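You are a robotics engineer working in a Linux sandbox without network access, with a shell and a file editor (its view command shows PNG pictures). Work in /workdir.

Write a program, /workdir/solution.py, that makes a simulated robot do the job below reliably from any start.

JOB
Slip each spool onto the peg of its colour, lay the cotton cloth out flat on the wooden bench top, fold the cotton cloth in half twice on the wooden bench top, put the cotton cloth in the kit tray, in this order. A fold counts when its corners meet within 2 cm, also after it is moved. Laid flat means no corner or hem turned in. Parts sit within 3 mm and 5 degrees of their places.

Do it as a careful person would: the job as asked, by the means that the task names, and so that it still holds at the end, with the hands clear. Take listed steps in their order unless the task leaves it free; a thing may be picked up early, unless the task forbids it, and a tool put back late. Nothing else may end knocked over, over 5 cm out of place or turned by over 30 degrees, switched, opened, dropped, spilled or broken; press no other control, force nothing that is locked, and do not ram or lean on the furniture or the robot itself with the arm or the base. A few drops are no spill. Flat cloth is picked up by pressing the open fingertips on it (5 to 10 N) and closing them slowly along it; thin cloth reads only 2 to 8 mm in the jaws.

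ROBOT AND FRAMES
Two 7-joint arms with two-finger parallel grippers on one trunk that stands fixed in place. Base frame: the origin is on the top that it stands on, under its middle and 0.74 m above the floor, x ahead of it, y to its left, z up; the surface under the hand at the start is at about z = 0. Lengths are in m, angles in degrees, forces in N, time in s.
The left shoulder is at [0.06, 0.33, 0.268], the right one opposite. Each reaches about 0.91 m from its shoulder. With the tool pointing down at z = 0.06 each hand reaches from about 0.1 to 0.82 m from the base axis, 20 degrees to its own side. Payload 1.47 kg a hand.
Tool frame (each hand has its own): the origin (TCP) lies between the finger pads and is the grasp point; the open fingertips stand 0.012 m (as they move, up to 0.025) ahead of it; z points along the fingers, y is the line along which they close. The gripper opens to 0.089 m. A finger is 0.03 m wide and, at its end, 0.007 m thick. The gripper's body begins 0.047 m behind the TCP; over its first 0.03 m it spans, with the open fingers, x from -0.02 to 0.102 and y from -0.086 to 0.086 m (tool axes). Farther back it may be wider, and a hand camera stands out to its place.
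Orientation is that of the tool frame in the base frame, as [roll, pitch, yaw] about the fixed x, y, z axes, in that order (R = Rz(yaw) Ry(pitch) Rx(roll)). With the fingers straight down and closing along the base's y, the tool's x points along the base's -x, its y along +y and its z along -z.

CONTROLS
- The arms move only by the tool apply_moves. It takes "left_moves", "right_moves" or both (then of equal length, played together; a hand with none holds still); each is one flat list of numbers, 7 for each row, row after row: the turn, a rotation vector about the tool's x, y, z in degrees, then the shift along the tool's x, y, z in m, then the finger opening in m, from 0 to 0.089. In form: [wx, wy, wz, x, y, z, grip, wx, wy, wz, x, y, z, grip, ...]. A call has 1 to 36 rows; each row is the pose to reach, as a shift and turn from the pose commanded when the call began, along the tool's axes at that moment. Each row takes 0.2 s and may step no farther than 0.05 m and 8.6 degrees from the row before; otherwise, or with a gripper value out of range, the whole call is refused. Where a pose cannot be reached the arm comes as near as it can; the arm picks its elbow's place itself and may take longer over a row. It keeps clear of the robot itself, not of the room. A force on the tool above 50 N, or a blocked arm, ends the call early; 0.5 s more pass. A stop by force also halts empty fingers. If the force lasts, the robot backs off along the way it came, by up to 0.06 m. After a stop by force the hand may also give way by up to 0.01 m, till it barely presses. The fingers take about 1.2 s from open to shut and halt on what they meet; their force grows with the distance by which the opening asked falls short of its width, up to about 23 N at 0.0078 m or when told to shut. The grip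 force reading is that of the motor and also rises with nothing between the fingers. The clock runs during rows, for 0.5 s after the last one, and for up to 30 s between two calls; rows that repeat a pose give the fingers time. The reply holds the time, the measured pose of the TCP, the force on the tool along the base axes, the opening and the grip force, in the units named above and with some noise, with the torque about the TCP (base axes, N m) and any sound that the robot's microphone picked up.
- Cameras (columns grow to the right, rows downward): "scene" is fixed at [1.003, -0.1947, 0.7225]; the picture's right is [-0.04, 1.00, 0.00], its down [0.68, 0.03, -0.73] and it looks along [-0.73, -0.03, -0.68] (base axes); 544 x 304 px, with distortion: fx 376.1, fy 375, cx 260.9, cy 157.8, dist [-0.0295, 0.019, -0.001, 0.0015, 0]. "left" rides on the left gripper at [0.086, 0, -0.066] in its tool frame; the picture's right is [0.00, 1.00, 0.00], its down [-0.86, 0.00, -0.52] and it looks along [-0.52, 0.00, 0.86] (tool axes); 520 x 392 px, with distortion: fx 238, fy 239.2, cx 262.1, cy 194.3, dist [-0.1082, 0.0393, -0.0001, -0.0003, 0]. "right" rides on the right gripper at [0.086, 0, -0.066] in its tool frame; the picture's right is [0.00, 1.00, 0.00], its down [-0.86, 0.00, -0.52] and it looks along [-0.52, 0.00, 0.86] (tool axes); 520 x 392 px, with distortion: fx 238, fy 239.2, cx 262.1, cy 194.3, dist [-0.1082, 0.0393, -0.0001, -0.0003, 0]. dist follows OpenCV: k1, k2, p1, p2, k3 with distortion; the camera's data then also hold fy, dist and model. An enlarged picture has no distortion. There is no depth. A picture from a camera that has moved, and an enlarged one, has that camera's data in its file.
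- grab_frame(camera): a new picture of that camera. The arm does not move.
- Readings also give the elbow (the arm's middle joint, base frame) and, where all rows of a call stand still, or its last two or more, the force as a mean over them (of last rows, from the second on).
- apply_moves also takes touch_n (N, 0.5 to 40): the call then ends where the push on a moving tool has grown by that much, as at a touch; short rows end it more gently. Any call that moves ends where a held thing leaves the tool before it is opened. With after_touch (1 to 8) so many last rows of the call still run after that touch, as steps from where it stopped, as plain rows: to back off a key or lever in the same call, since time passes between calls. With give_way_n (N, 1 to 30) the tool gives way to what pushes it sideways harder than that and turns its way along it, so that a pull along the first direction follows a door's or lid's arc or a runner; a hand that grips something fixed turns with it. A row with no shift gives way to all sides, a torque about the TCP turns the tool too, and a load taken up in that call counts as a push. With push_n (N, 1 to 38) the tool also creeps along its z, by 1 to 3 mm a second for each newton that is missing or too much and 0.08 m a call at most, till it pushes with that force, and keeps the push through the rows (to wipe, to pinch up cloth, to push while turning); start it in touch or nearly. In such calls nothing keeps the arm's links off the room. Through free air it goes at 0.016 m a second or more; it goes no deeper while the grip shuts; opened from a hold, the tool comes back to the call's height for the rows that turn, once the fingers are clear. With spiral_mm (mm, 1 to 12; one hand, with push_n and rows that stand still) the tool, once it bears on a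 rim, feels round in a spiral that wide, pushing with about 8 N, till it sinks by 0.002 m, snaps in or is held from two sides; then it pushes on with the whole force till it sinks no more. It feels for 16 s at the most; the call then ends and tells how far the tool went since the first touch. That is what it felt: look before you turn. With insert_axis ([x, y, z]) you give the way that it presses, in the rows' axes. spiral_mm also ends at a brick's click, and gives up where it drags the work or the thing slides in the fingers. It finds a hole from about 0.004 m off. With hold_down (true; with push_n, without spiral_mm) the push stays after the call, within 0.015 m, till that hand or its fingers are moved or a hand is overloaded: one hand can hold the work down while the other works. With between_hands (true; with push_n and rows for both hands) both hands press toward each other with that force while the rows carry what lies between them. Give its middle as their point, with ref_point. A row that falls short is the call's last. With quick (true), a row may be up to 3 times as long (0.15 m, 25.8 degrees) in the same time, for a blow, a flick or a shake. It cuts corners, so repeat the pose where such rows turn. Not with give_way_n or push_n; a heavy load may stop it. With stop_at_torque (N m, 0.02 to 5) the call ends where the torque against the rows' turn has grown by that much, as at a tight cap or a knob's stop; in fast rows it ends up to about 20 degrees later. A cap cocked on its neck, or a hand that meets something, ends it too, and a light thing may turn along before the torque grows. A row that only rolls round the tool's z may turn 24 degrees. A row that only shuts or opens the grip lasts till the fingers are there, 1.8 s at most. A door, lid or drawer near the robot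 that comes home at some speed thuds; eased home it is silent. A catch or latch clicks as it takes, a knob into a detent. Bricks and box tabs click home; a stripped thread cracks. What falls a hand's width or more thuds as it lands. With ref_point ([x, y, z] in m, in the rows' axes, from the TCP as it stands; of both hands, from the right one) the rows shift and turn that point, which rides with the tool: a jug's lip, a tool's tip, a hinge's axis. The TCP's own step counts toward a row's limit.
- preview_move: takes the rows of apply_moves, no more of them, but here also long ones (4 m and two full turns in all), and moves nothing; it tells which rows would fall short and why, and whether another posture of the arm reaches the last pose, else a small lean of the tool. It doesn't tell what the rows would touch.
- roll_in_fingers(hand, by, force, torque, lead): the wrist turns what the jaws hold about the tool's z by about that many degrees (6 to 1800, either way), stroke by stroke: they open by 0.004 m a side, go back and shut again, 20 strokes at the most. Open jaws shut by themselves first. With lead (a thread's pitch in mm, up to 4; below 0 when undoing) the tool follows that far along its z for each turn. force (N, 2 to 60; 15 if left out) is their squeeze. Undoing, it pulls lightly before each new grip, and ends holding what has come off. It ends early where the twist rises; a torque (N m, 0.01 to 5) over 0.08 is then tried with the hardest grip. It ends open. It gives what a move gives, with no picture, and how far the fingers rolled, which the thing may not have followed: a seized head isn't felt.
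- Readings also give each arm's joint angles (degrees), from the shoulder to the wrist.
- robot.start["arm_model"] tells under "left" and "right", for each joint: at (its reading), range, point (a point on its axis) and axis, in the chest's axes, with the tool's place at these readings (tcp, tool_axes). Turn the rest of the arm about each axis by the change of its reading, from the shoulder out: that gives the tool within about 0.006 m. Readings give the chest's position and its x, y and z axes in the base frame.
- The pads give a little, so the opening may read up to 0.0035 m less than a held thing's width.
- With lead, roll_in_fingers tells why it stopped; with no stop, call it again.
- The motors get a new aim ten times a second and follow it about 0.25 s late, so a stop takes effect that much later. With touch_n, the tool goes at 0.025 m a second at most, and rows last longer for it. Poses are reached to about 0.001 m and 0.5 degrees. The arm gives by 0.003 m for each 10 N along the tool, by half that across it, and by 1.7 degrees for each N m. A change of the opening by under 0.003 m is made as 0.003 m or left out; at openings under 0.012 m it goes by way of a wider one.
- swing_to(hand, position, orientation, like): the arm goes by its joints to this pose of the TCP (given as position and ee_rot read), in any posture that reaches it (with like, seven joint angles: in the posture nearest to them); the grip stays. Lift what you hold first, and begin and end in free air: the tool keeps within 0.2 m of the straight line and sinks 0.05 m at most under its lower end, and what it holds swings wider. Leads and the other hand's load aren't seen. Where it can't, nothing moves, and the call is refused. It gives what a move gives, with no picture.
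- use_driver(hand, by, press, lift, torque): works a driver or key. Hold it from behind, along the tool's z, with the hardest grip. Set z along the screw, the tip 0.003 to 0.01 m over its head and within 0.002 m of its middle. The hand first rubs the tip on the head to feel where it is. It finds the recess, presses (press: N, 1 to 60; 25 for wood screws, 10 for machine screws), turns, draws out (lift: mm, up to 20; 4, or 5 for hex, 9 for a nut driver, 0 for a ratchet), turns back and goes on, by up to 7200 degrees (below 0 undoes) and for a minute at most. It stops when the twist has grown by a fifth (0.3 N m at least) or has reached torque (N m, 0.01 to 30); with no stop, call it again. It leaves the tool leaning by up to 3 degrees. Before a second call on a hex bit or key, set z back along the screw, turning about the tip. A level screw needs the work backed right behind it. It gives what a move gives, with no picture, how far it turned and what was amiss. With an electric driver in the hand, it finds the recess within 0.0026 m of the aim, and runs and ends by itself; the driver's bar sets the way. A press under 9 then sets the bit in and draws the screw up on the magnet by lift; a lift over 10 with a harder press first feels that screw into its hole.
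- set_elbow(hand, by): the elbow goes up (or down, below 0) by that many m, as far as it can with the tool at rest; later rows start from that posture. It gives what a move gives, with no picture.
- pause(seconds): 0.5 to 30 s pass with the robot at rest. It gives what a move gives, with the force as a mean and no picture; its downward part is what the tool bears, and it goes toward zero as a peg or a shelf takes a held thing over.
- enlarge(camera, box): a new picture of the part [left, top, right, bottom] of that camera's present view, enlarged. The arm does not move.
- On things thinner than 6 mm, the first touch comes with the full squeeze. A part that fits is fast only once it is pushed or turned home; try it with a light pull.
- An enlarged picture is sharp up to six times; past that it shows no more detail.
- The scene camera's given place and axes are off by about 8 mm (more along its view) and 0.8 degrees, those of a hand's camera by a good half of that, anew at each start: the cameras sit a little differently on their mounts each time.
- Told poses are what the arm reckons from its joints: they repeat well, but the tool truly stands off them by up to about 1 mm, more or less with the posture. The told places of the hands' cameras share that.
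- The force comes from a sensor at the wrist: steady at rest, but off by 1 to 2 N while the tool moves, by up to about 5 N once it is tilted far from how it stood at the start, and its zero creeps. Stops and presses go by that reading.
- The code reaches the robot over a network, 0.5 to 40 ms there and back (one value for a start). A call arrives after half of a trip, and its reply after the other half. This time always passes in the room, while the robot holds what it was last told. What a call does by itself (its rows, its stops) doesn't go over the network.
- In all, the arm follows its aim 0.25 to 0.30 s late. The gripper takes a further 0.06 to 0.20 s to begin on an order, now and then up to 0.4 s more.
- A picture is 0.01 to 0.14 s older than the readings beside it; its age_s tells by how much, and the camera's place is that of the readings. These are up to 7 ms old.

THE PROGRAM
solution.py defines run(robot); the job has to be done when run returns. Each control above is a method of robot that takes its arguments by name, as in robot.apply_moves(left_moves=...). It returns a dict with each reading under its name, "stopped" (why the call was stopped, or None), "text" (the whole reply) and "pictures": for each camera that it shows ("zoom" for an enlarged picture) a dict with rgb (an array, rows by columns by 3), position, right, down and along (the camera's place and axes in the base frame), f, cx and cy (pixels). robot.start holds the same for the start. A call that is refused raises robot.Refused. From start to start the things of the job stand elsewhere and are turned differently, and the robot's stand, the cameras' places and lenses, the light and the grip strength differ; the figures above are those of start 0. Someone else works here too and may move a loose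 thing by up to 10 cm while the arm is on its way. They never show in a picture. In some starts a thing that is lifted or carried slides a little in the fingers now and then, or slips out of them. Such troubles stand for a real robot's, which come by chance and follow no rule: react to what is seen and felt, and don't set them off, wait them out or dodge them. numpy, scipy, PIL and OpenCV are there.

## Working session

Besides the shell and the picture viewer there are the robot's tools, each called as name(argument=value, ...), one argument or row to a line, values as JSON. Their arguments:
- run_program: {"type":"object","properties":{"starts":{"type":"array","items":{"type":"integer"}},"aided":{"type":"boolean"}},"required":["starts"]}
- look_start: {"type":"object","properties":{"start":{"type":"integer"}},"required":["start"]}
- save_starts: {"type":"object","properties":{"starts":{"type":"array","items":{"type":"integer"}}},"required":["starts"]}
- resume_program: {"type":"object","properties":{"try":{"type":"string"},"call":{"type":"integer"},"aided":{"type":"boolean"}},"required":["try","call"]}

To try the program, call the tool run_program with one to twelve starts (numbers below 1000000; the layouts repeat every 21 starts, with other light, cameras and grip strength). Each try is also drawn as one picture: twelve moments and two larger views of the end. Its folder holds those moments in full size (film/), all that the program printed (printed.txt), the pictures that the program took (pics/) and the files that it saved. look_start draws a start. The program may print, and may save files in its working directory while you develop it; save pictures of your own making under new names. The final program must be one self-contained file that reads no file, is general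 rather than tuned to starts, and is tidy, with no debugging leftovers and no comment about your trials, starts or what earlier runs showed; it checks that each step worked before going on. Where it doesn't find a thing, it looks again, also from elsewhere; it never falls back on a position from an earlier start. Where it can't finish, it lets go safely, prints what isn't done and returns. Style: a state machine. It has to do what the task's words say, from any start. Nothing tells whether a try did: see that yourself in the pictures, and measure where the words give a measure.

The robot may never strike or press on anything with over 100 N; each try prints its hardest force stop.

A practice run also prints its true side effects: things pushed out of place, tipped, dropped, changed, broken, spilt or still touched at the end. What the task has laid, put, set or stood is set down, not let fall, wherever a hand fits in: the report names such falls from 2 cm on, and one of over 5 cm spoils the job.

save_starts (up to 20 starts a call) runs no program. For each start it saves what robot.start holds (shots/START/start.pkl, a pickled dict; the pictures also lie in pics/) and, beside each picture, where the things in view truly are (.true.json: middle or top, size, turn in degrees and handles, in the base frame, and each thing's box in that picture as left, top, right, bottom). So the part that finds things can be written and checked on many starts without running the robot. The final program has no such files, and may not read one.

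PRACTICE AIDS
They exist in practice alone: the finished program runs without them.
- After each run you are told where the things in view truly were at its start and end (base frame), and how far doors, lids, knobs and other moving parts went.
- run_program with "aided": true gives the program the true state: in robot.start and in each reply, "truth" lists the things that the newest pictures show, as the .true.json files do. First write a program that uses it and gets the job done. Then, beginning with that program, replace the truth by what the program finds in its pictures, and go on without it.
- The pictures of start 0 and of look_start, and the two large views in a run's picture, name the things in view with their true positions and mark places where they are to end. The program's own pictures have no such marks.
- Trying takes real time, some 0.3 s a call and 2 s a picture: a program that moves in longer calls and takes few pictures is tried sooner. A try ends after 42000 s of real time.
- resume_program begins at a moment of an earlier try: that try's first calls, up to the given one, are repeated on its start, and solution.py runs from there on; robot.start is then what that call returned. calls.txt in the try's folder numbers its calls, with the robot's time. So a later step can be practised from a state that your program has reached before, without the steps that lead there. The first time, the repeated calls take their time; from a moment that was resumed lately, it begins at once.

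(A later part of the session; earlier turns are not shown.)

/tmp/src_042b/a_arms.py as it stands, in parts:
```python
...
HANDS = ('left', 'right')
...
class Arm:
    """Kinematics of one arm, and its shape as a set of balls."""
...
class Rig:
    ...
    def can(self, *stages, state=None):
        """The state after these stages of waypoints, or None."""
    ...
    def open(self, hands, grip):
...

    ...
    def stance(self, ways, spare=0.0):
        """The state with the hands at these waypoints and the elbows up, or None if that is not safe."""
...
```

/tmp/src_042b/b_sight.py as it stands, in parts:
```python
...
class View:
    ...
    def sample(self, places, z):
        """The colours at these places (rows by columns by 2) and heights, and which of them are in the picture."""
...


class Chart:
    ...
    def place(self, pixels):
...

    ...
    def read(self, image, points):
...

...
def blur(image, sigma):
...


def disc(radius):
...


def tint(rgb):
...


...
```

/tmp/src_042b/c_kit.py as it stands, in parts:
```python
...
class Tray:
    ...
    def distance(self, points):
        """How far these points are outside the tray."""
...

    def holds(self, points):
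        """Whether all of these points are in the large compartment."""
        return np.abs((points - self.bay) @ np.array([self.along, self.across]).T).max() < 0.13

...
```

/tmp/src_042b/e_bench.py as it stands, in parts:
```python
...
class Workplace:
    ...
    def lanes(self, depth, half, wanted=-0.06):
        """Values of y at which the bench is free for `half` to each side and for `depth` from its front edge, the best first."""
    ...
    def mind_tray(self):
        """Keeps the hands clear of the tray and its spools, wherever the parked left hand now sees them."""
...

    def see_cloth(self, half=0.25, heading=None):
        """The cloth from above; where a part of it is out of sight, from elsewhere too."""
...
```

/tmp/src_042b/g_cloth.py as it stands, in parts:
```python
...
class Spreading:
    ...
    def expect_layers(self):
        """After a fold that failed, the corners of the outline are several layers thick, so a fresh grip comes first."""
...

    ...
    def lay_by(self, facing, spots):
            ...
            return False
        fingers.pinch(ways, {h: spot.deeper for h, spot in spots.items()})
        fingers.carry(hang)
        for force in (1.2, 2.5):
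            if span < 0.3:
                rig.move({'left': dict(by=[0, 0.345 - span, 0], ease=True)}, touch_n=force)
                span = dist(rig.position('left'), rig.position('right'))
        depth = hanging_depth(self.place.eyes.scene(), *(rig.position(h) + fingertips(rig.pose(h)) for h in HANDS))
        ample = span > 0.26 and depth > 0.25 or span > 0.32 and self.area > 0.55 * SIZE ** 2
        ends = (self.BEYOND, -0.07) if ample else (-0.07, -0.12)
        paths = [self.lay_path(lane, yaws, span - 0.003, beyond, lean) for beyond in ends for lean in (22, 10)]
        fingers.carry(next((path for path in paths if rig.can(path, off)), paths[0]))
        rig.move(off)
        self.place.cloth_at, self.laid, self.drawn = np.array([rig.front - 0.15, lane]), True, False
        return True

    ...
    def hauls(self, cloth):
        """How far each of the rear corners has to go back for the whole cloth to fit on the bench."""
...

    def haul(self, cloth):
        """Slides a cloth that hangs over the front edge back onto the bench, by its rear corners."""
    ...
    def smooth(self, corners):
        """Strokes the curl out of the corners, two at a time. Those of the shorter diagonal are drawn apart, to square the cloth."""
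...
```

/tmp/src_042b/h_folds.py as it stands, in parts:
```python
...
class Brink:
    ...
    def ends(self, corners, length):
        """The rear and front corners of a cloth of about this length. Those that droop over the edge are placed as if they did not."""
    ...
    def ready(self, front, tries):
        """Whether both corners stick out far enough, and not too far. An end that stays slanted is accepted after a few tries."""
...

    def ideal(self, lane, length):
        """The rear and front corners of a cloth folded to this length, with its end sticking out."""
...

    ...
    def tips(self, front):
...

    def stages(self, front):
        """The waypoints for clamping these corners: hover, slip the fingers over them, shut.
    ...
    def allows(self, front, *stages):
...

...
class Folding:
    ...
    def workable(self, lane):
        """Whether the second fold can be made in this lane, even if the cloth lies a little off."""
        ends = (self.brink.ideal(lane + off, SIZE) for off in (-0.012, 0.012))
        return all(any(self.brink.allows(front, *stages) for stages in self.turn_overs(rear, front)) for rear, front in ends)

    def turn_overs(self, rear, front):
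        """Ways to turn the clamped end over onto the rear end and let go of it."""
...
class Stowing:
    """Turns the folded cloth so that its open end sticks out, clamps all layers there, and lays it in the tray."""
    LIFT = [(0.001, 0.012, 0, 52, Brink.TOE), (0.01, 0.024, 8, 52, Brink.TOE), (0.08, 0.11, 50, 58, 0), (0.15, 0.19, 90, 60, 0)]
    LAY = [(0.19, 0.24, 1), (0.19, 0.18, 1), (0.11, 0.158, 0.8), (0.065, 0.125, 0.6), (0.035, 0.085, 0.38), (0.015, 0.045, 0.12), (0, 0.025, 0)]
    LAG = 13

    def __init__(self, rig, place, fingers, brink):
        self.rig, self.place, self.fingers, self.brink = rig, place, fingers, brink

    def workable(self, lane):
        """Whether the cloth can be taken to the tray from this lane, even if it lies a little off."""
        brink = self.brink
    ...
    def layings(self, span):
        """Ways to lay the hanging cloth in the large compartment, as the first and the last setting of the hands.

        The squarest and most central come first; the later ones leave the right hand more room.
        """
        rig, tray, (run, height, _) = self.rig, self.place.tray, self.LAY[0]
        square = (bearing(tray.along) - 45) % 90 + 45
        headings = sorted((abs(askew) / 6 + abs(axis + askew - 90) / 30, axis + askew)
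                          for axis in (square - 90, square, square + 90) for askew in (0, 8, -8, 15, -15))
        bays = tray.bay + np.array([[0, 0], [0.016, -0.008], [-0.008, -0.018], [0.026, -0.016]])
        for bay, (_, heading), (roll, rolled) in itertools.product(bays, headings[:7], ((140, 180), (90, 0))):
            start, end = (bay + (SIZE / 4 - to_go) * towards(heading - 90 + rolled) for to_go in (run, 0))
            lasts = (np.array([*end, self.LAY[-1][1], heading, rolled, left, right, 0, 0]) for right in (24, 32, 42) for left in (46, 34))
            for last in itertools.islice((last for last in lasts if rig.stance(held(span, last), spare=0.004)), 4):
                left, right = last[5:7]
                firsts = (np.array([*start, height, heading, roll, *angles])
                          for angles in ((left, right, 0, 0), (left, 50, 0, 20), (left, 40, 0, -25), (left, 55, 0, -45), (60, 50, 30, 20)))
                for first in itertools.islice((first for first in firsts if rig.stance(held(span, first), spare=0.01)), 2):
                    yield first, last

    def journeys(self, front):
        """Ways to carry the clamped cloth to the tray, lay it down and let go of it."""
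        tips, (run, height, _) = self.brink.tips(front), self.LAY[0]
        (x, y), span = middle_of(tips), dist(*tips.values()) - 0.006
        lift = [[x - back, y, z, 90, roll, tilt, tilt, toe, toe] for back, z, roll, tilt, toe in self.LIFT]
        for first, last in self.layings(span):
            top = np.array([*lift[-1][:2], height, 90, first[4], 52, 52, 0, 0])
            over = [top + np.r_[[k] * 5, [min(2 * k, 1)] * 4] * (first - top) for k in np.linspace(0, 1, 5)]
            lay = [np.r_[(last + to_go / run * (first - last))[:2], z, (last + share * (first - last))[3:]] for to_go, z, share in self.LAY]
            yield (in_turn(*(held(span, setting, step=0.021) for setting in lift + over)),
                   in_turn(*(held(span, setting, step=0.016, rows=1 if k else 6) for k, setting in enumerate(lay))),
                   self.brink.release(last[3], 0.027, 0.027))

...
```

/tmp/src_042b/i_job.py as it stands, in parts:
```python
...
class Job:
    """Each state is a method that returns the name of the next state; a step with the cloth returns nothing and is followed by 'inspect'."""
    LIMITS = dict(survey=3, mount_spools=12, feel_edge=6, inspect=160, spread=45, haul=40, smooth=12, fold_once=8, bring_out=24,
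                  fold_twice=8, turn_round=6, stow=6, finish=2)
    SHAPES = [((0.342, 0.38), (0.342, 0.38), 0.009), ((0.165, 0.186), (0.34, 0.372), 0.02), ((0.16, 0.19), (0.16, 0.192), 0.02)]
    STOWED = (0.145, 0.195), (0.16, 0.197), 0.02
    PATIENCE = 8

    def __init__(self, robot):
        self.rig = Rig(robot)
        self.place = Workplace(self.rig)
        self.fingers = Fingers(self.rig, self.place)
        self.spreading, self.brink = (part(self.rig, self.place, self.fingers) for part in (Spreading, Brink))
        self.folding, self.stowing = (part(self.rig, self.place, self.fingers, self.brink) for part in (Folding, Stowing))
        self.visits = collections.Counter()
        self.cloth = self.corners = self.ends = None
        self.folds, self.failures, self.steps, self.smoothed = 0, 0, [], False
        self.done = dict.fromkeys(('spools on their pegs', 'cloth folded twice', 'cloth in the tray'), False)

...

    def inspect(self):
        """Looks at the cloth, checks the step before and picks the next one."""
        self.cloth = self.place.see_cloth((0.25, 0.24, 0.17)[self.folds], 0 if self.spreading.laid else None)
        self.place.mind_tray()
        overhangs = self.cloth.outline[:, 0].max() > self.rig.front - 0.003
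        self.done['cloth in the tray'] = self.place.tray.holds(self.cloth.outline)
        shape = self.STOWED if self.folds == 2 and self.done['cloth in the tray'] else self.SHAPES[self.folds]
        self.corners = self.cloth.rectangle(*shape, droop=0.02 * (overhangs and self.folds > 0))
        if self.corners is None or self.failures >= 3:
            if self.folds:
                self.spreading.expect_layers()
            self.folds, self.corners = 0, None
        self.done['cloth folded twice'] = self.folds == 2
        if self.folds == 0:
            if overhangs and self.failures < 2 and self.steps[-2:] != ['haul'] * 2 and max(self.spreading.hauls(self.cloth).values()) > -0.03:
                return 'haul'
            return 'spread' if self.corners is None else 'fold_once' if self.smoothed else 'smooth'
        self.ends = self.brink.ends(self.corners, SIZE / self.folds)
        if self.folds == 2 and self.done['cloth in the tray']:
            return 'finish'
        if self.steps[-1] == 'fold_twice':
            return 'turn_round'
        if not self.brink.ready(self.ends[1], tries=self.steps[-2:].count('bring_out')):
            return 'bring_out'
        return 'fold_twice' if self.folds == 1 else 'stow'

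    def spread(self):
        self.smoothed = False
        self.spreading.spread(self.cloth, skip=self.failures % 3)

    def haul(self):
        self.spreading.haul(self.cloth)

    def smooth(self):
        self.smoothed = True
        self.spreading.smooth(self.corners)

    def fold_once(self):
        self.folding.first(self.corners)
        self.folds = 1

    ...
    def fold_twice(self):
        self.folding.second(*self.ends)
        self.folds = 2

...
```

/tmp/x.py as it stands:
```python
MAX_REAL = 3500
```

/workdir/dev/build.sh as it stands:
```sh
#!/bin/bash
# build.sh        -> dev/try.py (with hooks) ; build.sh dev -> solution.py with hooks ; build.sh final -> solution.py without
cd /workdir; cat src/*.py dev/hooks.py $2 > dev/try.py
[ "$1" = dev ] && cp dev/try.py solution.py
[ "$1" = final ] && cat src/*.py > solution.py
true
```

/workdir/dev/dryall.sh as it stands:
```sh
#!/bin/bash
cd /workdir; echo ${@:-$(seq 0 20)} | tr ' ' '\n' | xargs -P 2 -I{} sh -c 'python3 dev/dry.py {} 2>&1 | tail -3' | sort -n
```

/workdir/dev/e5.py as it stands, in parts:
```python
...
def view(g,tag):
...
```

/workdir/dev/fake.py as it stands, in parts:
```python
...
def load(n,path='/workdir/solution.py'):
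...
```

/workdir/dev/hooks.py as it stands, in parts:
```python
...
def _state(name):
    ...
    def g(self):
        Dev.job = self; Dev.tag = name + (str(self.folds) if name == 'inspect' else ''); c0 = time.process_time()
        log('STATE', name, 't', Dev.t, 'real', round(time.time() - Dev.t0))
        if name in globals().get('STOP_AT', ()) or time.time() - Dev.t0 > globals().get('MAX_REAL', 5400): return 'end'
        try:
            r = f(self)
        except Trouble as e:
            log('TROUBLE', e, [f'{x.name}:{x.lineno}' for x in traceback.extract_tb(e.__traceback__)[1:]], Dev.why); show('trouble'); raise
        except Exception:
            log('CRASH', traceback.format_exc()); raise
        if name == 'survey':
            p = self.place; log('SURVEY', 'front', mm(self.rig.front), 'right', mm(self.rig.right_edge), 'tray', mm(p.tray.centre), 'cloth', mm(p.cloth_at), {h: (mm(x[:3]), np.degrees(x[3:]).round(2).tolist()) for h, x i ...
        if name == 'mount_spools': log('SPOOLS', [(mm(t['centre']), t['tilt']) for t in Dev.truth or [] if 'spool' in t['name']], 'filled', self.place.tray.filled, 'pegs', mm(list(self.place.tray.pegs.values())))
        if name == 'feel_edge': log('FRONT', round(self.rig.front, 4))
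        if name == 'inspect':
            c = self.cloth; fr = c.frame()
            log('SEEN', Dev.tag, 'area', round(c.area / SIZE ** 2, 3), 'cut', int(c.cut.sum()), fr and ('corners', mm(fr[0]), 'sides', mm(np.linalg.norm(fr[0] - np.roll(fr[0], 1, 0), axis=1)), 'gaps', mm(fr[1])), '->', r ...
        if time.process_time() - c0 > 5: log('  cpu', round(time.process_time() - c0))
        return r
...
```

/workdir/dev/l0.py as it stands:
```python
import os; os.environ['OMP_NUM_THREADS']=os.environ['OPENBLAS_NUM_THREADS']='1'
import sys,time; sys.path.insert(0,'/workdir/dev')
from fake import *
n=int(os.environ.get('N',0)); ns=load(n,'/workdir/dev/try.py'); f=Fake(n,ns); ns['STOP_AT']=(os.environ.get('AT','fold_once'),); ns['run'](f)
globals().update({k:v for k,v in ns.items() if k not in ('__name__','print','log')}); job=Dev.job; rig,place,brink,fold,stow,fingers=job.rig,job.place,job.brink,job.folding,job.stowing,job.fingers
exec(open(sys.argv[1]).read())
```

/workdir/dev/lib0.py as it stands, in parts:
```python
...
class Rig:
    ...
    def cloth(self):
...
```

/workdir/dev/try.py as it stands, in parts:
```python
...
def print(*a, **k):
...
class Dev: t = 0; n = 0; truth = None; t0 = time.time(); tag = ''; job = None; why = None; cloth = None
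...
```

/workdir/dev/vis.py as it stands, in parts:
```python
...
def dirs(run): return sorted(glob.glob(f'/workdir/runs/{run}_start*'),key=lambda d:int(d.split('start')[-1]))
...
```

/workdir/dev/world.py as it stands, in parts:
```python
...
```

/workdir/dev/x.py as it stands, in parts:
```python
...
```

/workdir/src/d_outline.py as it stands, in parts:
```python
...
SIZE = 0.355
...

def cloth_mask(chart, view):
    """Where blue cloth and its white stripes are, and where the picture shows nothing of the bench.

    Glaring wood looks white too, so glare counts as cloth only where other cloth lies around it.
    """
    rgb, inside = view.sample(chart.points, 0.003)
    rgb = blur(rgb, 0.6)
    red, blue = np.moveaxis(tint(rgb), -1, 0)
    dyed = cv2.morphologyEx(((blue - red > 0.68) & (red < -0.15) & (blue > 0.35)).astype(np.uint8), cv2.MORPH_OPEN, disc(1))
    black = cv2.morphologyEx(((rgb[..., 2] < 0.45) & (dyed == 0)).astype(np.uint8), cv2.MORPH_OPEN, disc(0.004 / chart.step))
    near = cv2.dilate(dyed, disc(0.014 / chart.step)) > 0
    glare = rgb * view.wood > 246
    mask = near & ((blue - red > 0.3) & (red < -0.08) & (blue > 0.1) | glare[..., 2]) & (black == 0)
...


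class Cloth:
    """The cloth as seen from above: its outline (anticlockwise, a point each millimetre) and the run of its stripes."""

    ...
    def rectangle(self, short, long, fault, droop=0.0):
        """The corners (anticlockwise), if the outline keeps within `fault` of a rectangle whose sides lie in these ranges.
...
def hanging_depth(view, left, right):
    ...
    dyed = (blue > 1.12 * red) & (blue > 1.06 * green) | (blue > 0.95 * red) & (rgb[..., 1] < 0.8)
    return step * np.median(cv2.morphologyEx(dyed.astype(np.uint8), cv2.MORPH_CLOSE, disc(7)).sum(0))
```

```bash
cd /workdir && sed -n '/^STATE fold_twice t 503/,/^STATE inspect/p' runs/042_start120/log.txt | cut -c1-170 | head -20; grep -E '^  \[(17[0-9]|28[0-9])\].* l ' runs/042_start120/log.txt | cut -c1-170; cat dev/fake.py | head -80
```

```text
STATE fold_twice t 503.2 real 1195
  [297] t=506.3 r swing p=[0.6175, -0.2438, 0.1596] o=[6, -5, 52] F=[0.6, -0.2, -0.3] w=0.0888 gf=0.1 j=[-9, 32, -1, 94, 51, 79, 142]  
  [298] t=510.0 l swing p=[0.6174, 0.0088, 0.1594] o=[-6, -6, -52] F=[1.0, 0.4, 0.6] w=0.0888 gf=0.0 j=[15, 34, 1, 93, 62, 62, 154]  
  [299] t=510.9 l p=[0.6174, 0.0081, 0.0896] o=[-6, -5, -52] F=[0.4, 0.3, 0.9] w=0.08 gf=0.0 j=[15, 41, 2, 93, 65, 57, 147]  
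  [299] t=510.9 r p=[0.6179, -0.2427, 0.0877] o=[6, -6, 52] F=[0.0, -0.5, 0.0] w=0.0796 gf=0.0 j=[-8, 39, 0, 94, 53, 74, 136]  
  [300] t=513.1 l p=[0.5916, -0.0529, 0.0042] o=[-6, -6, -52] F=[0.5, 0.6, 0.1] w=0.08 gf=0.1 j=[19, 51, 6, 90, 70, 48, 141]  
  [300] t=513.1 r p=[0.5912, -0.182, 0.0054] o=[6, -5, 51] F=[0.1, -0.7, -0.1] w=0.0796 gf=0.1 j=[-4, 44, 3, 102, 59, 62, 130]  
  [301] t=516.2 l p=[0.5925, -0.0335, 0.0209] o=[-6, -5, -52] F=[0.1, -1.2, 3.6] w=0.0024 gf=27.2 j=[17, 48, 6, 94, 70, 50, 141]  
  [301] t=516.2 r p=[0.5931, -0.2031, 0.0178] o=[6, -5, 52] F=[0.1, 0.5, 0.4] w=0.002 gf=27.8 j=[-6, 43, 2, 101, 58, 65, 130]  
TRUE clamp call 302 [[595, -199, 16], [591, -198, 14], [235, -207, 1], [242, -206, 2]] open 0.5 top 0.02 spread [7, 360]
CLAMP (True, {'right': [595, -206], 'left': [592, -29]}, [(0.0024, 27.2), (0.002, 27.8)])
  [303] t=521.8 l p=[0.3023, -0.0348, 0.0902] o=[-148, -1, -55] F=[0.4, -2.0, 0.8] w=0.002 gf=27.7 j=[18, 3, 26, 151, 112, 39, -28]  
  [303] t=521.8 r p=[0.3026, -0.2036, 0.0918] o=[149, -1, 55] F=[0.7, 2.6, -0.2] w=0.002 gf=27.9 j=[-17, -10, 6, 165, 65, 64, -31]  
DRAGGED [236, -208] 5.0
TRUE k=.82 call 304 [[303, -200, 89], [303, -198, 88], [235, -207, 1], [242, -206, 2]] open 0.29 top 0.089 spread [7, 111]
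  [305] t=523.3 l p=[0.243, -0.0379, 0.0349] o=[180, 0, -48] F=[0.4, -0.1, 0.7] w=0.002 gf=27.5 j=[26, 10, 29, 152, 132, 30, -75]  
  [305] t=523.3 r p=[0.245, -0.2015, 0.0359] o=[180, 0, 48] F=[0.3, 0.2, -0.2] w=0.002 gf=27.5 j=[-11, -11, 9, 176, 76, 52, -71]  
TRUE landed call 306 [[246, -198, 33], [245, -196, 32], [235, -207, 1], [241, -206, 2]] open 0.26 top 0.035 spread [6, 35]
  [307] t=524.7 l p=[0.2431, -0.0292, 0.0388] o=[180, 0, -48] F=[0.3, 0.4, 0.6] w=0.018 gf=0.1 j=[26, 8, 29, 153, 130, 31, -73]  
  [307] t=524.7 r p=[0.2459, -0.2023, 0.0371] o=[180, 0, 48] F=[0.1, 0.0, 0.0] w=0.018 gf=0.1 j=[-12, -11, 9, 176, 75, 52, -70]  
  [170] t=296.5 l p=[0.2213, -0.0054, 0.1204] o=[180, 0, 0] F=[0.3, 0.5, 0.1] w=0.0204 gf=0.0 j=[26, -11, 39, 146, 10, 43, 57]  
  [172] t=298.0 l p=[0.2206, -0.0057, 0.1594] o=[180, 0, 0] F=[0.4, -0.2, 0.5] w=0.0204 gf=0.1 j=[24, -17, 39, 143, 14, 51, 54]  
  [173] t=300.5 l swing p=[0.4784, 0.365, 0.2699] o=[-175, 0, 0] F=[0.3, -0.1, 0.2] w=0.0204 gf=0.1 j=[-4, -11, -1, 122, 0, 69, 0]  
  [175] t=304.4 l p=[0.4779, 0.3687, 0.2695] o=[-175, 0, 0] F=[0.3, 0.3, 0.5] w=0.0888 gf=0.0 j=[-4, -11, -1, 122, 0, 69, 0]  
  [280] t=483.4 l p=[0.2188, -0.0405, 0.0278] o=[-180, 0, -10] F=[0.3, 0.3, 0.2] w=0.0024 gf=4.9 j=[41, 9, 24, 150, 3, 13, 61]  
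  [281] t=485.9 l p=[0.2186, -0.0053, 0.1201] o=[-180, 0, 0] F=[0.0, 0.3, 0.1] w=0.0204 gf=0.0 j=[36, -10, 28, 146, 7, 43, 59]  
  [283] t=487.4 l p=[0.2183, -0.0053, 0.1598] o=[-180, 0, 0] F=[0.2, 0.4, 0.1] w=0.0204 gf=0.0 j=[37, -16, 27, 143, 9, 51, 58]  
  [284] t=489.2 l swing p=[0.4776, 0.368, 0.2692] o=[-175, 0, 0] F=[0.3, 0.2, -0.2] w=0.0204 gf=0.1 j=[-4, -11, -1, 122, 0, 70, 0]  
  [286] t=492.3 l p=[0.4782, 0.3664, 0.2696] o=[-175, 0, 0] F=[0.7, 0.4, 0.3] w=0.0888 gf=0.1 j=[-4, -11, -1, 122, 0, 69, 0]  
# kinematic stand-in for the robot with a crude renderer and a scripted cloth, to catch errors offline
import pickle,numpy as np,json,glob,os,sys,cv2
from scipy.spatial.transform import Rotation
from world import world
WOOD=np.array([205.,171,140]); HANDS=('left','right')
def tinted(t,g): return WOOD*g*np.exp([t[0],0,t[1]])
def tw(a): return np.array([np.cos(np.radians(a)),np.sin(np.radians(a))])
def perp(v): return np.array([-v[1],v[0]])
def unit(v): return v/np.linalg.norm(v)
class Fake:
    class Refused(Exception): pass
    def __init__(s,n,ns):
        s.start=pickle.load(open(f'/workdir/shots/{n}/start.pkl','rb')); s.ns=ns; s.w=w=world(n); s.rng=np.random.default_rng(n)
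        s.r=dict(s.start); s.r['pictures']={}
        s.arm={h:ns['Arm'](h,s.start['arm_model'][h],np.array(s.start['chest position'])) for h in HANDS}
        t=cv2.GaussianBlur(s.rng.normal(size=(1200,1200)).astype(np.float32),(0,0),2.0); s.tex=1+0.035*t/t.std()
        u=tw(w['yaw']); v=perp(u); s.cols=list(ns['COLOURS'].values())
        s.pegs=[w['tray']+0.1275*v+a*u for a in (.09,.03,-.03,-.09)]
        sp=[]
        for p in w['spools']:
            if all(np.linalg.norm(np.subtract(p,q))>0.02 for q in sp): sp.append(np.array(p))
        s.lying={3:float(os.environ['TOPPLE'])} if os.environ.get('TOPPLE') else {}; s.spools=sp; s.held={h:None for h in HANDS}; s.lays=0; s.closed={}
        c=np.array(w['cloth']['own_corners'])[:,:2]; s.hem(c[2],c[3],0.13); s.log=[]
    def hem(s,a,b,depth):
        e=unit(b-a); n=perp(e); s.poly=np.array([a,b,b+n*0.06,(a+b)/2+n*depth*0.8,a+n*0.06]); s.origin=(a+b)/2; s.e=e
    def rect(s,c,t,L,W,e,origin):
        p=perp(t); s.poly=np.array([c+t*L/2*i+p*W/2*j for i,j in ((1,-1),(1,1),(-1,1),(-1,-1))]); s.e=e; s.origin=origin
    def R(s,h): return Rotation.from_euler('xyz',s.r[h+'_ee_rot'],degrees=True).as_matrix()
    def P(s,h): return np.array(s.r[h+'_position'])
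    def _set(s,h,p,R,q):
        s.r[h+'_position']=list(p); s.r[h+'_ee_rot']=list(Rotation.from_matrix(R).as_euler('xyz',degrees=True)); s.r[h+'_joint angles']=list(q)
    def swing_to(s,hand,position,orientation,like):
        s._set(hand,position,Rotation.from_euler('xyz',orientation,degrees=True).as_matrix(),like); s.r['time_s']=round(s.r['time_s']+3.5,1); return dict(s.r)
    def apply_moves(s,left_moves=None,right_moves=None,**o):
        tag=s.ns['Dev'].tag; before={h:(s.P(h),s.R(h)) for h in HANDS}; released=[]
        if left_moves and right_moves: assert len(left_moves)==len(right_moves)
        for h,m in (('left',left_moves),('right',right_moves)):
            if m is None: continue
            m=np.array(m).reshape(-1,7); p0=s.P(h); R0=s.R(h); q=np.array(s.r[h+'_joint angles']); pp,Rp=p0,R0; assert len(m)<=36
            if tag=='spread' and h=='left' and o.get('touch_n',9)<2: m=m.copy(); d=np.linalg.norm(p0-s.P('right')); m[:,3:6]*=(0.329-d)/(0.345-d)
            for row in m:
                p=p0+R0@row[3:6]; R=R0@Rotation.from_rotvec(row[:3],degrees=True).as_matrix()
                assert np.linalg.norm(p-pp)<=0.05 and s.ns['turn_between'](R,Rp)<=8.6,('row too long',np.linalg.norm(p-pp),s.ns['turn_between'](R,Rp))
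                q2=s.arm[h].inverse(q,p,R,steps=30); q=q if q2 is None else q2; pp,Rp=p,R
            s._set(h,p,R,q); g=m[-1,6]; pad=(p+0.012*R[:,2])
            if g==0 and s.held[h] is None:
                k=[i for i,x in enumerate(s.spools) if np.linalg.norm(x-pad[:2])<0.01]
                s.held[h]=k[0] if k and tag=='mount_spools' else 'cloth'; s.closed[h]=pad[:2]
            elif g>0.01 and s.held[h] is not None:
                if s.held[h]=='cloth': released.append(h)
                else: s.spools[s.held[h]]=(before[h][0]+0.012*before[h][1][:,2])[:2]; s.lying.pop(s.held[h],0)
                s.held[h]=None
            s.r[h+'_width']=g if s.held[h] is None else 0.004 if s.held[h]=='cloth' else 0.033; s.r[h+'_gripper_force']=22 if g==0 else 0
            if 'push_n' in o and tag in ('haul','bring_out','turn_round') and (h=='right' or right_moves is None):
                D=R@R0.T; s.poly=(s.poly-p0[:2])@D[:2,:2].T+p[:2]; s.origin=s.poly.mean(0)
        if released:
            mid=np.mean([before[h][0][:2] for h in released],axis=0); X=np.array([1.,0])
            if tag=='spread' and len(released)==2:
                s.lays+=1; s.rect(mid+[0.009-0.325+0.1775,0],X,0.355,0.355,perp(X),mid)
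                if s.lays<int(os.environ.get('LAYS',1)): p=s.poly; s.poly=np.array([p[0],p[1]-0.06*perp(X),p[1]-0.12*X,p[2],p[3]])
            elif tag=='spread':
                a,b=s.poly[:2].copy(); d=mid-s.closed[released[0]]; near=np.linalg.norm(a-s.closed[released[0]])<np.linalg.norm(b-s.closed[released[0]])
                if near: a=a+d; b=a+unit(b-a)*min(np.linalg.norm(b-a),0.28)
                else: b=b+d; a=b+unit(a-b)*min(np.linalg.norm(b-a),0.28)
                s.hem(a,b,0.16)
            elif tag=='fold_once': s.rect(mid+[0,0.01-0.0885],X,0.355,0.177,X,mid)
            elif tag=='fold_twice' and mid[0]>s.w['front']-0.1: pass
            elif tag=='fold_twice': c=np.array([s.poly[:,0].min()+0.089,s.poly[:,1].mean()]); s.rect(c,X,0.177,0.177,X,c)
            elif tag=='stow':
                d=s.ns['Dev'].job.place.tray.bay; t=tw(s.w['yaw']); s.rect(d,t,0.177,0.177,t,d)
        if tag=='feel_edge' and o.get('touch_n')==3:
            s.r['right_position'][0]=s.w['front']+0.0196; return dict(s.r,stopped='touch')
        s.r['time_s']=round(s.r['time_s']+0.5+0.2*(len(left_moves or right_moves)//7),1); return dict(s.r)
    def pause(s,seconds): return dict(s.r)
    def camera(s,h):
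        R=s.R(h); return dict(position=s.P(h)+R@[0.086,0,-0.066],right=R@[0,1,0.],down=R@[-0.8562,0,-0.5167],along=R@[-0.5167,0,0.8562],f=238.,cx=262.1,cy=194.3)
    def render(s,c):
        X,Y=np.meshgrid((np.arange(520)-c['cx'])/c['f'],(np.arange(392)-c['cy'])/c['f']); ray=X[...,None]*c['right']+Y[...,None]*c['down']+c['along']
        k=-1/np.minimum(ray[...,2:],-1e-3); at=lambda z:c['position'][:2]+ray[...,:2]*k*(c['position'][2]-z)
        p=at(0); on=(p[...,0]<s.w['front']+0.011)&(p[...,1]>s.w['right']-0.015); q=np.where(on[...,None],p,at(-0.74)); q=((q+1.2)/0.002).astype(np.float32)
```

```bash
cd /workdir && dev/build.sh x >/dev/null; cat > /tmp/t120.py <<'E'
import pickle,glob
d=pickle.load(open(glob.glob('/workdir/runs/042_start120/k185_*.pkl')[0],'rb'))
rig.now=dict(rig.now,**d['r']); rig.front=0.5692; rig.right_edge=-0.567; rig.grip={h:0.089 for h in HANDS}
print('tray',place.tray.centre,file=sys.stdout)
for name,C in (('fail',[[590,-205],[592,-31],[237,-33],[234,-208]]),('ok',[[591,-206],[592,-29],[236,-32],[236,-208]])):
    rear,front=brink.ends(np.array(C)/1000,SIZE)
    for path,rel in fold.turn_overs(rear,front):
        hover,enter,shut=brink.stages(front); Dev.why=None
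        goal=rig.stance(hover); a=rig.can(enter,shut,path,state=goal); w1=str(Dev.why); b=a and rig.can(rel,state=a)
        print(name,bool(goal),bool(a),w1,bool(b),Dev.why,file=sys.stdout)
for lane in np.arange(-0.2,-0.05,0.005):
    rear,front=brink.ideal(lane,SIZE); print(round(lane,3),[int(brink.allows(front,*st)) for st in fold.turn_overs(rear,front)],Dev.why,file=sys.stdout)
print(np.round(place.lanes(SIZE + 0.012, SIZE / 4 + 0.01),3),file=sys.stdout)
E
N=15 AT=fold_twice python3 dev/l0.py /tmp/t120.py
```

```text
tray [0.32585688 0.29005093]
fail True False None False None
fail True False None False None
fail True False None False None
fail True False None False None
fail True False None False None
fail True False None False None
ok True False None False None
ok True False None False None
ok True False None False None
ok True False None False None
ok True False None False None
ok True False None False None
-0.2 [1, 1, 0, 1, 1, 0] None
-0.195 [1, 1, 0, 1, 1, 0] None
-0.19 [1, 1, 0, 1, 1, 0] None
-0.185 [1, 1, 0, 1, 1, 0] None
-0.18 [1, 1, 0, 1, 1, 0] None
-0.175 [1, 1, 0, 1, 1, 0] None
-0.17 [1, 1, 0, 1, 0, 0] None
-0.165 [1, 1, 0, 1, 0, 0] None
-0.16 [1, 0, 0, 1, 0, 0] None
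-0.155 [1, 0, 0, 1, 0, 0] None
-0.15 [1, 0, 0, 1, 0, 0] None
-0.145 [1, 0, 0, 1, 0, 0] None
-0.14 [1, 0, 0, 1, 0, 0] None
-0.135 [1, 0, 0, 1, 0, 0] None
-0.13 [1, 0, 0, 1, 0, 0] None
-0.125 [1, 0, 0, 1, 0, 0] None
-0.12 [1, 0, 0, 1, 0, 0] None
-0.115 [1, 0, 0, 1, 0, 0] None
-0.11 [1, 0, 0, 0, 0, 0] None
-0.105 [0, 0, 0, 0, 0, 0] None
-0.1 [0, 0, 0, 0, 0, 0] None
-0.095 [0, 0, 0, 0, 0, 0] None
-0.09 [0, 0, 0, 0, 0, 0] None
-0.085 [0, 0, 0, 0, 0, 0] None
-0.08 [0, 0, 0, 0, 0, 0] None
-0.075 [0, 0, 0, 0, 0, 0] None
-0.07 [0, 0, 0, 0, 0, 0] None
-0.065 [0, 0, 0, 0, 0, 0] None
-0.06 [0, 0, 0, 0, 0, 0] None
-0.055 [0, 0, 0, 0, 0, 0] None
-0.05 [0, 0, 0, 0, 0, 0] None
[-0.06  -0.075 -0.045 -0.09  -0.105 -0.03  -0.12  -0.135 -0.15  -0.015
 -0.165 -0.18  -0.195 -0.21  -0.225 -0.24  -0.255 -0.27  -0.285 -0.3
 -0.315 -0.33  -0.345 -0.36  -0.375 -0.39  -0.405 -0.42  -0.435 -0.45 ]
```

```bash
cd /workdir && cat > /tmp/t120.py <<'E'
_ex=Arm.excess
def ex(self,q,margin=True):
    r=_ex(self,q,margin)
    if (r>0).any(): Dev.why=f'{self.hand[0]}J{r.argmax()+1}={q[r.argmax()]:.0f}'
    return r
Arm.excess=ex
for lane in np.arange(-0.27,-0.05,0.03):
  for extra in (0,0.005,0.01,0.02):
    rear,front=brink.ideal(lane,SIZE+extra); out=[]
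    for st in fold.turn_overs(rear,front):
        Dev.why=None; out.append('ok' if brink.allows(front,*st) else str(Dev.why))
    print(round(lane,3),extra,out,file=sys.stdout)
E
N=15 AT=fold_twice python3 dev/l0.py /tmp/t120.py
```

```text
-0.27 0 ['ok', 'ok', 'ok', 'ok', 'ok', 'ok']
-0.27 0.005 ['ok', 'ok', 'ok', 'ok', 'ok', 'ok']
-0.27 0.01 ['ok', 'ok', 'ok', 'ok', 'ok', 'ok']
-0.27 0.02 ['ok', 'ok', 'ok', 'ok', 'ok', 'ok']
-0.24 0 ['ok', 'ok', 'ok', 'ok', 'ok', 'ok']
-0.24 0.005 ['ok', 'ok', 'ok', 'ok', 'ok', 'ok']
-0.24 0.01 ['ok', 'ok', 'ok', 'ok', 'ok', 'ok']
-0.24 0.02 ['ok', 'ok', 'rJ4=177', 'ok', 'ok', 'rJ4=178']
-0.21 0 ['ok', 'ok', 'ok', 'ok', 'ok', 'rJ4=177']
-0.21 0.005 ['ok', 'ok', 'rJ4=178', 'ok', 'ok', 'rJ4=178']
-0.21 0.01 ['ok', 'ok', 'rJ4=179', 'ok', 'ok', 'rJ4=179']
-0.21 0.02 ['ok', 'ok', 'rJ4=180', 'ok', 'rJ4=177', 'rJ4=181']
-0.18 0 ['ok', 'ok', 'rJ4=179', 'ok', 'ok', 'rJ4=179']
-0.18 0.005 ['ok', 'ok', 'rJ4=180', 'ok', 'rJ4=177', 'rJ4=180']
-0.18 0.01 ['ok', 'rJ4=178', 'rJ4=181', 'ok', 'rJ4=178', 'rJ4=177']
-0.18 0.02 ['ok', 'rJ4=180', 'rJ4=178', 'ok', 'rJ4=180', 'rJ4=179']
-0.15 0 ['ok', 'rJ4=177', 'rJ4=179', 'ok', 'rJ4=178', 'rJ4=180']
-0.15 0.005 ['ok', 'rJ4=178', 'rJ4=181', 'ok', 'rJ4=179', 'rJ4=177']
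-0.15 0.01 ['ok', 'rJ4=179', 'rJ4=177', 'ok', 'rJ4=180', 'rJ4=178']
-0.15 0.02 ['rJ4=178', 'rJ4=181', 'rJ4=179', 'rJ4=179', 'rJ4=178', 'rJ4=180']
-0.12 0 ['ok', 'rJ4=178', 'rJ4=179', 'ok', 'rJ4=178', 'rJ4=179']
-0.12 0.005 ['ok', 'rJ4=179', 'rJ4=180', 'ok', 'rJ4=179', 'rJ4=177']
-0.12 0.01 ['rJ4=178', 'rJ4=180', 'rJ4=177', 'rJ4=178', 'rJ4=180', 'rJ4=178']
-0.12 0.02 ['rJ4=180', 'rJ4=178', 'rJ4=180', 'rJ4=177', 'rJ4=179', 'rJ4=180']
-0.09 0 ['rJ4=179', 'rJ4=180', 'rJ4=177', 'rJ4=179', 'rJ4=179', 'rJ4=178']
-0.09 0.005 ['rJ4=180', 'rJ4=178', 'rJ4=178', 'rJ4=180', 'rJ4=178', 'rJ4=179']
-0.09 0.01 ['rJ4=178', 'rJ4=179', 'rJ4=180', 'rJ4=178', 'rJ4=179', 'rJ4=177']
-0.09 0.02 ['rJ4=180', 'rJ4=178', 'rJ4=179', 'rJ4=177', 'rJ4=178', 'rJ4=179']
-0.06 0 ['rJ4=177', 'rJ4=178', 'rJ4=177', 'rJ4=177', 'rJ4=179', 'rJ4=177']
-0.06 0.005 ['rJ4=178', 'rJ4=178', 'rJ4=178', 'rJ4=178', 'rJ4=178', 'rJ4=178']
-0.06 0.01 ['rJ4=179', 'rJ4=179', 'rJ4=179', 'rJ4=179', 'rJ4=179', 'rJ4=179']
-0.06 0.02 ['rJ4=178', 'rJ4=179', 'rJ4=178', 'rJ4=178', 'rJ4=179', 'rJ4=178']
```

```bash
cd /workdir && python3 - <<'E'
def sub(p,old,new):
    s=open(p).read(); assert s.count(old)==1,(p,old,s.count(old)); open(p,'w').write(s.replace(old,new))
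h='src/h_folds.py'
sub(h,"LAY = [(0.19, 0.24, 1), (0.19, 0.18, 1), (0.11, 0.158, 0.8), (0.065, 0.125, 0.6), (0.035, 0.085, 0.38), (0.015, 0.045, 0.12), (0, 0.025, 0)]",
 "LAY = [(0.19, 0.24), (0.19, 0.18), (0.15, 0.135), (0.1, 0.1), (0.05, 0.065), (0.015, 0.04), (0, 0.025)]")
sub(h,"rig, tray, (run, height, _) = self.rig","rig, tray, (run, height) = self.rig")
sub(h,"tips, (run, height, _) = self.brink.tips(front)","tips, (run, height) = self.brink.tips(front)")
sub(h,"lay = [np.r_[(last + to_go / run * (first - last))[:2], z, (last + share * (first - last))[3:]] for to_go, z, share in self.LAY]",
 "lay = [np.insert(np.delete(last + to_go / run * (first - last), 2), 2, z) for to_go, z in self.LAY]")
sub(h,"(bay + (SIZE / 4 - to_go) * towards","(bay + (SIZE / 4 - 0.008 - to_go) * towards")
sub(h,"self.brink.ideal(lane + off, SIZE) for off","self.brink.ideal(lane + off, SIZE + 0.008) for off")
g='src/g_cloth.py'
sub(g,"ample = span > 0.26 and depth > 0.25 or span > 0.32 and self.area > 0.55 * SIZE ** 2","ample = span * depth > 0.65 * SIZE ** 2 or span > 0.32 and self.area > 0.55 * SIZE ** 2")
sub('src/c_kit.py',"@ np.array([self.along, self.across]).T).max() < 0.13","@ np.array([self.along, self.across]).T).max() < 0.138")
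j='src/i_job.py'
s=open(j).read()
a=s.index("    SHAPES = ["); b=s.index("    PATIENCE")
s=s[:a]+'''    SHAPES = dict(spread=((0.34, 0.38), (0.342, 0.38), 0.014), flat=((0.342, 0.38), (0.342, 0.38), 0.009),
                  strip=((0.165, 0.186), (0.34, 0.372), 0.02), packet=((0.16, 0.19), (0.16, 0.192), 0.02),
                  stowed=((0.13, 0.195), (0.155, 0.205), 0.025))
'''+s[b:]
s=s.replace("self.folds, self.failures, self.steps, self.smoothed = 0, 0, [], False","self.form, self.failures, self.steps = 'spread', 0, []")
a=s.index("    def inspect(self):"); b=s.index("    def haul(self):")
s=s[:a]+'''    def inspect(self):
        """Looks at the cloth, checks that it has the form that the step before was to give it, and picks the next step."""
        self.cloth = self.place.see_cloth(0.17 if self.form in ('packet', 'stowed') else 0.25, 0 if self.spreading.laid else None)
        self.place.mind_tray()
        tray, folded = self.place.tray, self.form not in ('spread', 'flat')
        overhangs, inside = self.cloth.outline[:, 0].max() > self.rig.front - 0.003, tray.holds(self.cloth.outline)
        if self.form == 'packet' and tray.distance(self.cloth.centre) < 0.04:
            self.form = 'stowed'
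        self.corners = self.cloth.rectangle(*self.SHAPES[self.form], droop=0.02 * (overhangs and folded))
        if self.corners is None or self.failures >= 3 or self.form == 'stowed' and not inside:
            if folded:
                self.spreading.expect_layers()
            self.form, self.corners = 'spread', None
        self.done.update({'cloth folded twice': self.form in ('packet', 'stowed'), 'cloth in the tray': inside})
        if self.form == 'stowed':
            return 'finish'
        return self.after_folding() if self.form in ('strip', 'packet') else self.before_folding(overhangs)

    def before_folding(self, overhangs):
        if overhangs and self.failures < 2 and self.steps[-2:] != ['haul'] * 2 and max(self.spreading.hauls(self.cloth).values()) > -0.03:
            return 'haul'
        return 'spread' if self.corners is None else 'fold_once' if self.form == 'flat' else 'smooth'

    def after_folding(self):
        self.ends = self.brink.ends(self.corners, SIZE if self.form == 'strip' else SIZE / 2)
        if self.steps[-1] == 'fold_twice':
            return 'turn_round'
        if not self.brink.ready(self.ends[1], tries=self.steps[-2:].count('bring_out')):
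            return 'bring_out'
        return 'fold_twice' if self.form == 'strip' else 'stow'

    def spread(self):
        self.spreading.spread(self.cloth, skip=self.failures % 3)

'''+s[b:]
s=s.replace("        self.smoothed = True\n        self.spreading.smooth(self.corners)","        self.spreading.smooth(self.corners)\n        self.form = 'flat'")
s=s.replace("self.folds = 1","self.form = 'strip'").replace("self.folds = 2","self.form = 'packet'")
open(j,'w').write(s)
sub('dev/hooks.py',"(str(self.folds) if name == 'inspect' else '')","(str(dict(spread=0, flat=0, strip=1).get(self.form, 2)) if name == 'inspect' else '')")
E
grep -n "folds\b\|smoothed" src/*.py dev/hooks.py dev/fake.py | grep -v '"""'; dev/build.sh x && dev/dryall.sh
```

```text
0 VMME.Sd.S.h.m.1.b.2.r.b.T.F sim 361.7 cpu 23 The job is done.
1 VMME.S.h.m.1.b.2.r.b.T.F sim 322.6 cpu 21 The job is done.
2 VMME.S.h.m.1.b.2.r.b.T.F sim 317.8 cpu 22 The job is done.
3 VMME.Sd.S.h.m.1.b.2.r.b.T.F sim 341.3 cpu 23 The job is done.
4 VMME.S.h.m.1.b.2.r.b.T.F sim 322.8 cpu 19 The job is done.
5 VMME.Sd.S.h.m.1.b.2.r.b.T.F sim 355.5 cpu 24 The job is done.
6 VMME.Sd.S.h.m.1.b.2.r.b.T.F sim 354.3 cpu 27 The job is done.
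7 VMME.S.h.m.1.b.2.r.b.T.F sim 332.7 cpu 20 The job is done.
8 VMME.S.h.m.1.b.2.r.b.T.F sim 310.2 cpu 20 The job is done.
9 VMME.S.h.m.1.b.2.r.b.T.F sim 324.7 cpu 20 The job is done.
10 VMME.S.h.m.1.b.2.r.b.T.F sim 325.5 cpu 19 The job is done.
11 VMME.Sd.S.h.m.1.b.2.r.b.T.F sim 351.2 cpu 28 The job is done.
12 VMME.S.h.m.1.b.2.r.b.T.F sim 326.5 cpu 24 The job is done.
13 VMME.S.h.m.1.b.2.r.b.T.F sim 323.1 cpu 23 The job is done.
14 VMME.S.h.m.1.b.2.r.b.T.F sim 317.4 cpu 19 The job is done.
15 VMME.S.h.m.1.b.2.r.b.T.F sim 333.1 cpu 25 The job is done.
16 VMME.S.h.m.1.b.2.r.b.T.F sim 316.8 cpu 19 The job is done.
17 VMME.S.h.m.1.b.2.r.b.T.F sim 345.3 cpu 19 The job is done.
18 VMME.S.h.m.1.b.2.r.b.T.F sim 318.3 cpu 20 The job is done.
19 VMME.S.h.m.1.b.2.r.b.T.F sim 322.3 cpu 18 The job is done.
20 VMME.S.h.m.1.b.2.r.b.T.F sim 316.6 cpu 20 The job is done.
```

```bash
cd /workdir && diff -rq src /tmp/src_042b; cd dev && python3 - <<'E'
from vis import *
f=glob.glob('/workdir/runs/041_start112/k116_*right.pkl')[0]; v=load(f)
c=[t for t in v.truth if 'own_corners' in t][0]; mid=np.array(c['centre'][:2])
cl=Cloth(v,mid,0.25); rgb=blur(v.sample(cl.chart.points,0.003)[0],0.6); print(v.wood)
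for r in range(60,95,2): print(r,(rgb[r,376]*v.wood).round(),rgb[r,376].round(2),tint(rgb[r,376]).round(2),cl.mask[r,376])
E
```

```text
Files src/c_kit.py and /tmp/src_042b/c_kit.py differ
Files src/d_outline.py and /tmp/src_042b/d_outline.py differ
Files src/g_cloth.py and /tmp/src_042b/g_cloth.py differ
Files src/h_folds.py and /tmp/src_042b/h_folds.py differ
Files src/i_job.py and /tmp/src_042b/i_job.py differ
[219. 177. 137.]
60 [235. 229. 209.] [1.07 1.29 1.53] [-0.19  0.17] 0
62 [235. 229. 209.] [1.07 1.29 1.53] [-0.18  0.17] 1
64 [236. 230. 209.] [1.08 1.3  1.53] [-0.19  0.16] 1
66 [236. 229. 209.] [1.08 1.3  1.52] [-0.18  0.16] 1
68 [237. 229. 208.] [1.08 1.29 1.52] [-0.18  0.16] 1
70 [235. 227. 204.] [1.07 1.28 1.49] [-0.18  0.15] 1
72 [236. 228. 207.] [1.08 1.29 1.51] [-0.18  0.16] 1
74 [219. 215. 210.] [1.   1.21 1.54] [-0.19  0.24] 1
76 [119. 119. 147.] [0.54 0.67 1.07] [-0.22  0.46] 1
78 [120. 122. 156.] [0.55 0.69 1.14] [-0.23  0.5 ] 1
80 [214. 212. 224.] [0.98 1.2  1.63] [-0.2   0.31] 1
82 [224. 217. 217.] [1.02 1.23 1.59] [-0.18  0.26] 1
84 [223. 217. 222.] [1.02 1.23 1.62] [-0.19  0.28] 1
86 [159. 159. 185.] [0.72 0.9  1.35] [-0.22  0.41] 1
88 [ 95. 105. 153.] [0.43 0.59 1.12] [-0.31  0.63] 1
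90 [ 96. 109. 162.] [0.44 0.62 1.18] [-0.34  0.66] 1
92 [ 92. 106. 160.] [0.42 0.6  1.17] [-0.35  0.67] 1
94 [ 95. 108. 162.] [0.43 0.61 1.19] [-0.35  0.66] 1
```

```bash
cd /workdir && cp -r src /tmp/src_043a && python3 - <<'E'
p='src/d_outline.py'; s=open(p).read()
a=s.index('def cloth_mask'); b=s.index('class Cloth:')
s=s[:a]+'''def opened(mask, radius):
    return cv2.morphologyEx(mask.astype(np.uint8), cv2.MORPH_OPEN, disc(radius)) > 0


def closed(mask, radius):
    return cv2.morphologyEx(mask.astype(np.uint8), cv2.MORPH_CLOSE, disc(radius)) > 0


def cloth_mask(chart, view):
    """Where blue cloth and its white stripes are, and where the picture shows nothing of the bench.

    Glaring wood looks white too, so what is overexposed or wider than a stripe counts as cloth only where other cloth lies around it.
    """
    rgb, inside = view.sample(chart.points, 0.003)
    rgb = blur(rgb, 0.6)
    red, blue = np.moveaxis(tint(rgb), -1, 0)
    dyed = opened((blue - red > 0.68) & (red < -0.15) & (blue > 0.35), 1)
    black = opened((rgb[..., 2] < 0.45) & ~dyed, 0.004 / chart.step)
    near = cv2.dilate(dyed.astype(np.uint8), disc(0.014 / chart.step)) > 0
    overexposed = rgb * view.wood > 246
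    glare = overexposed[..., 0] | opened((blue - red > 0.2) & (rgb[..., 1] > 1.1), 0.008 / chart.step)
    mask = near & ~black & ((blue - red > 0.3) & (red < -0.08) & (blue > 0.1) | overexposed[..., 2])
    mask &= closed(opened(mask & ~glare, 1), 0.018 / chart.step)
    return rgb, opened(mask, 1).astype(np.uint8), ~inside | black


'''+s[b:]
old="return step * np.median(cv2.morphologyEx(dyed.astype(np.uint8), cv2.MORPH_CLOSE, disc(7)).sum(0))"
assert old in s
s=s.replace(old,"return step * np.median(closed(dyed, 7).sum(0))")
open(p,'w').write(s)
E
cd dev && cat > segcmp2.py <<'E'
from vis import *
cv2.setNumThreads(1)
old={}; exec(''.join(open(f).read() for f in sorted(glob.glob('/tmp/src_043a/*.py'))),old)
n=0
for run in sys.argv[1:]:
  for d in dirs(run):
    for f in sorted(glob.glob(d+'/k*_inspect*_right.pkl')):
        v=load(f); c=[t for t in v.truth or [] if 'own_corners' in t]
        if not c: continue
        c=c[0]
        try: a,b=(K(v,np.array(c['centre'][:2]),0.33) for K in (old['Cloth'],Cloth))
        except Exception as e: continue
        n+=1; dd=max(spatial.cKDTree(a.outline).query(b.outline)[0].max(),spatial.cKDTree(b.outline).query(a.outline)[0].max())
        if dd>0.003: print(f[14:],c['lies_open'],round(dd*1000),round((a.area-b.area)*1e6),flush=True)
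print(n)
E
(timeout 560 python3 segcmp2.py 042 037 > /tmp/s1.txt &  timeout 560 python3 segcmp2.py 041 040 > /tmp/s2.txt; wait); cat /tmp/s1.txt /tmp/s2.txt
```

```text
042_start116/k431_inspect0_right.pkl 0.38 3 81
042_start118/k150_inspect0_right.pkl 1.0 11 45
328
041_start112/k099_inspect0_right.pkl 0.98 4 95
041_start112/k116_inspect0_right.pkl 0.98 13 372
041_start112/k135_inspect0_right.pkl 0.74 11 219
324
```

```bash
cd /workdir && dev/build.sh x && dev/dryall.sh 0 6 15 9 && echo "MAX_REAL = 3600" > /tmp/x.py && dev/build.sh dev /tmp/x.py && cp -r src /tmp/src_043
```

```text
0 VMME.Sd.S.h.m.1.b.2.r.b.T.F sim 361.7 cpu 24 The job is done.
6 VMME.Sd.S.h.m.1.b.2.r.b.T.F sim 354.3 cpu 27 The job is done.
9 VMME.S.h.m.1.b.2.r.b.T.F sim 324.7 cpu 20 The job is done.
15 VMME.S.h.m.1.b.2.r.b.T.F sim 333.1 cpu 27 The job is done.
```

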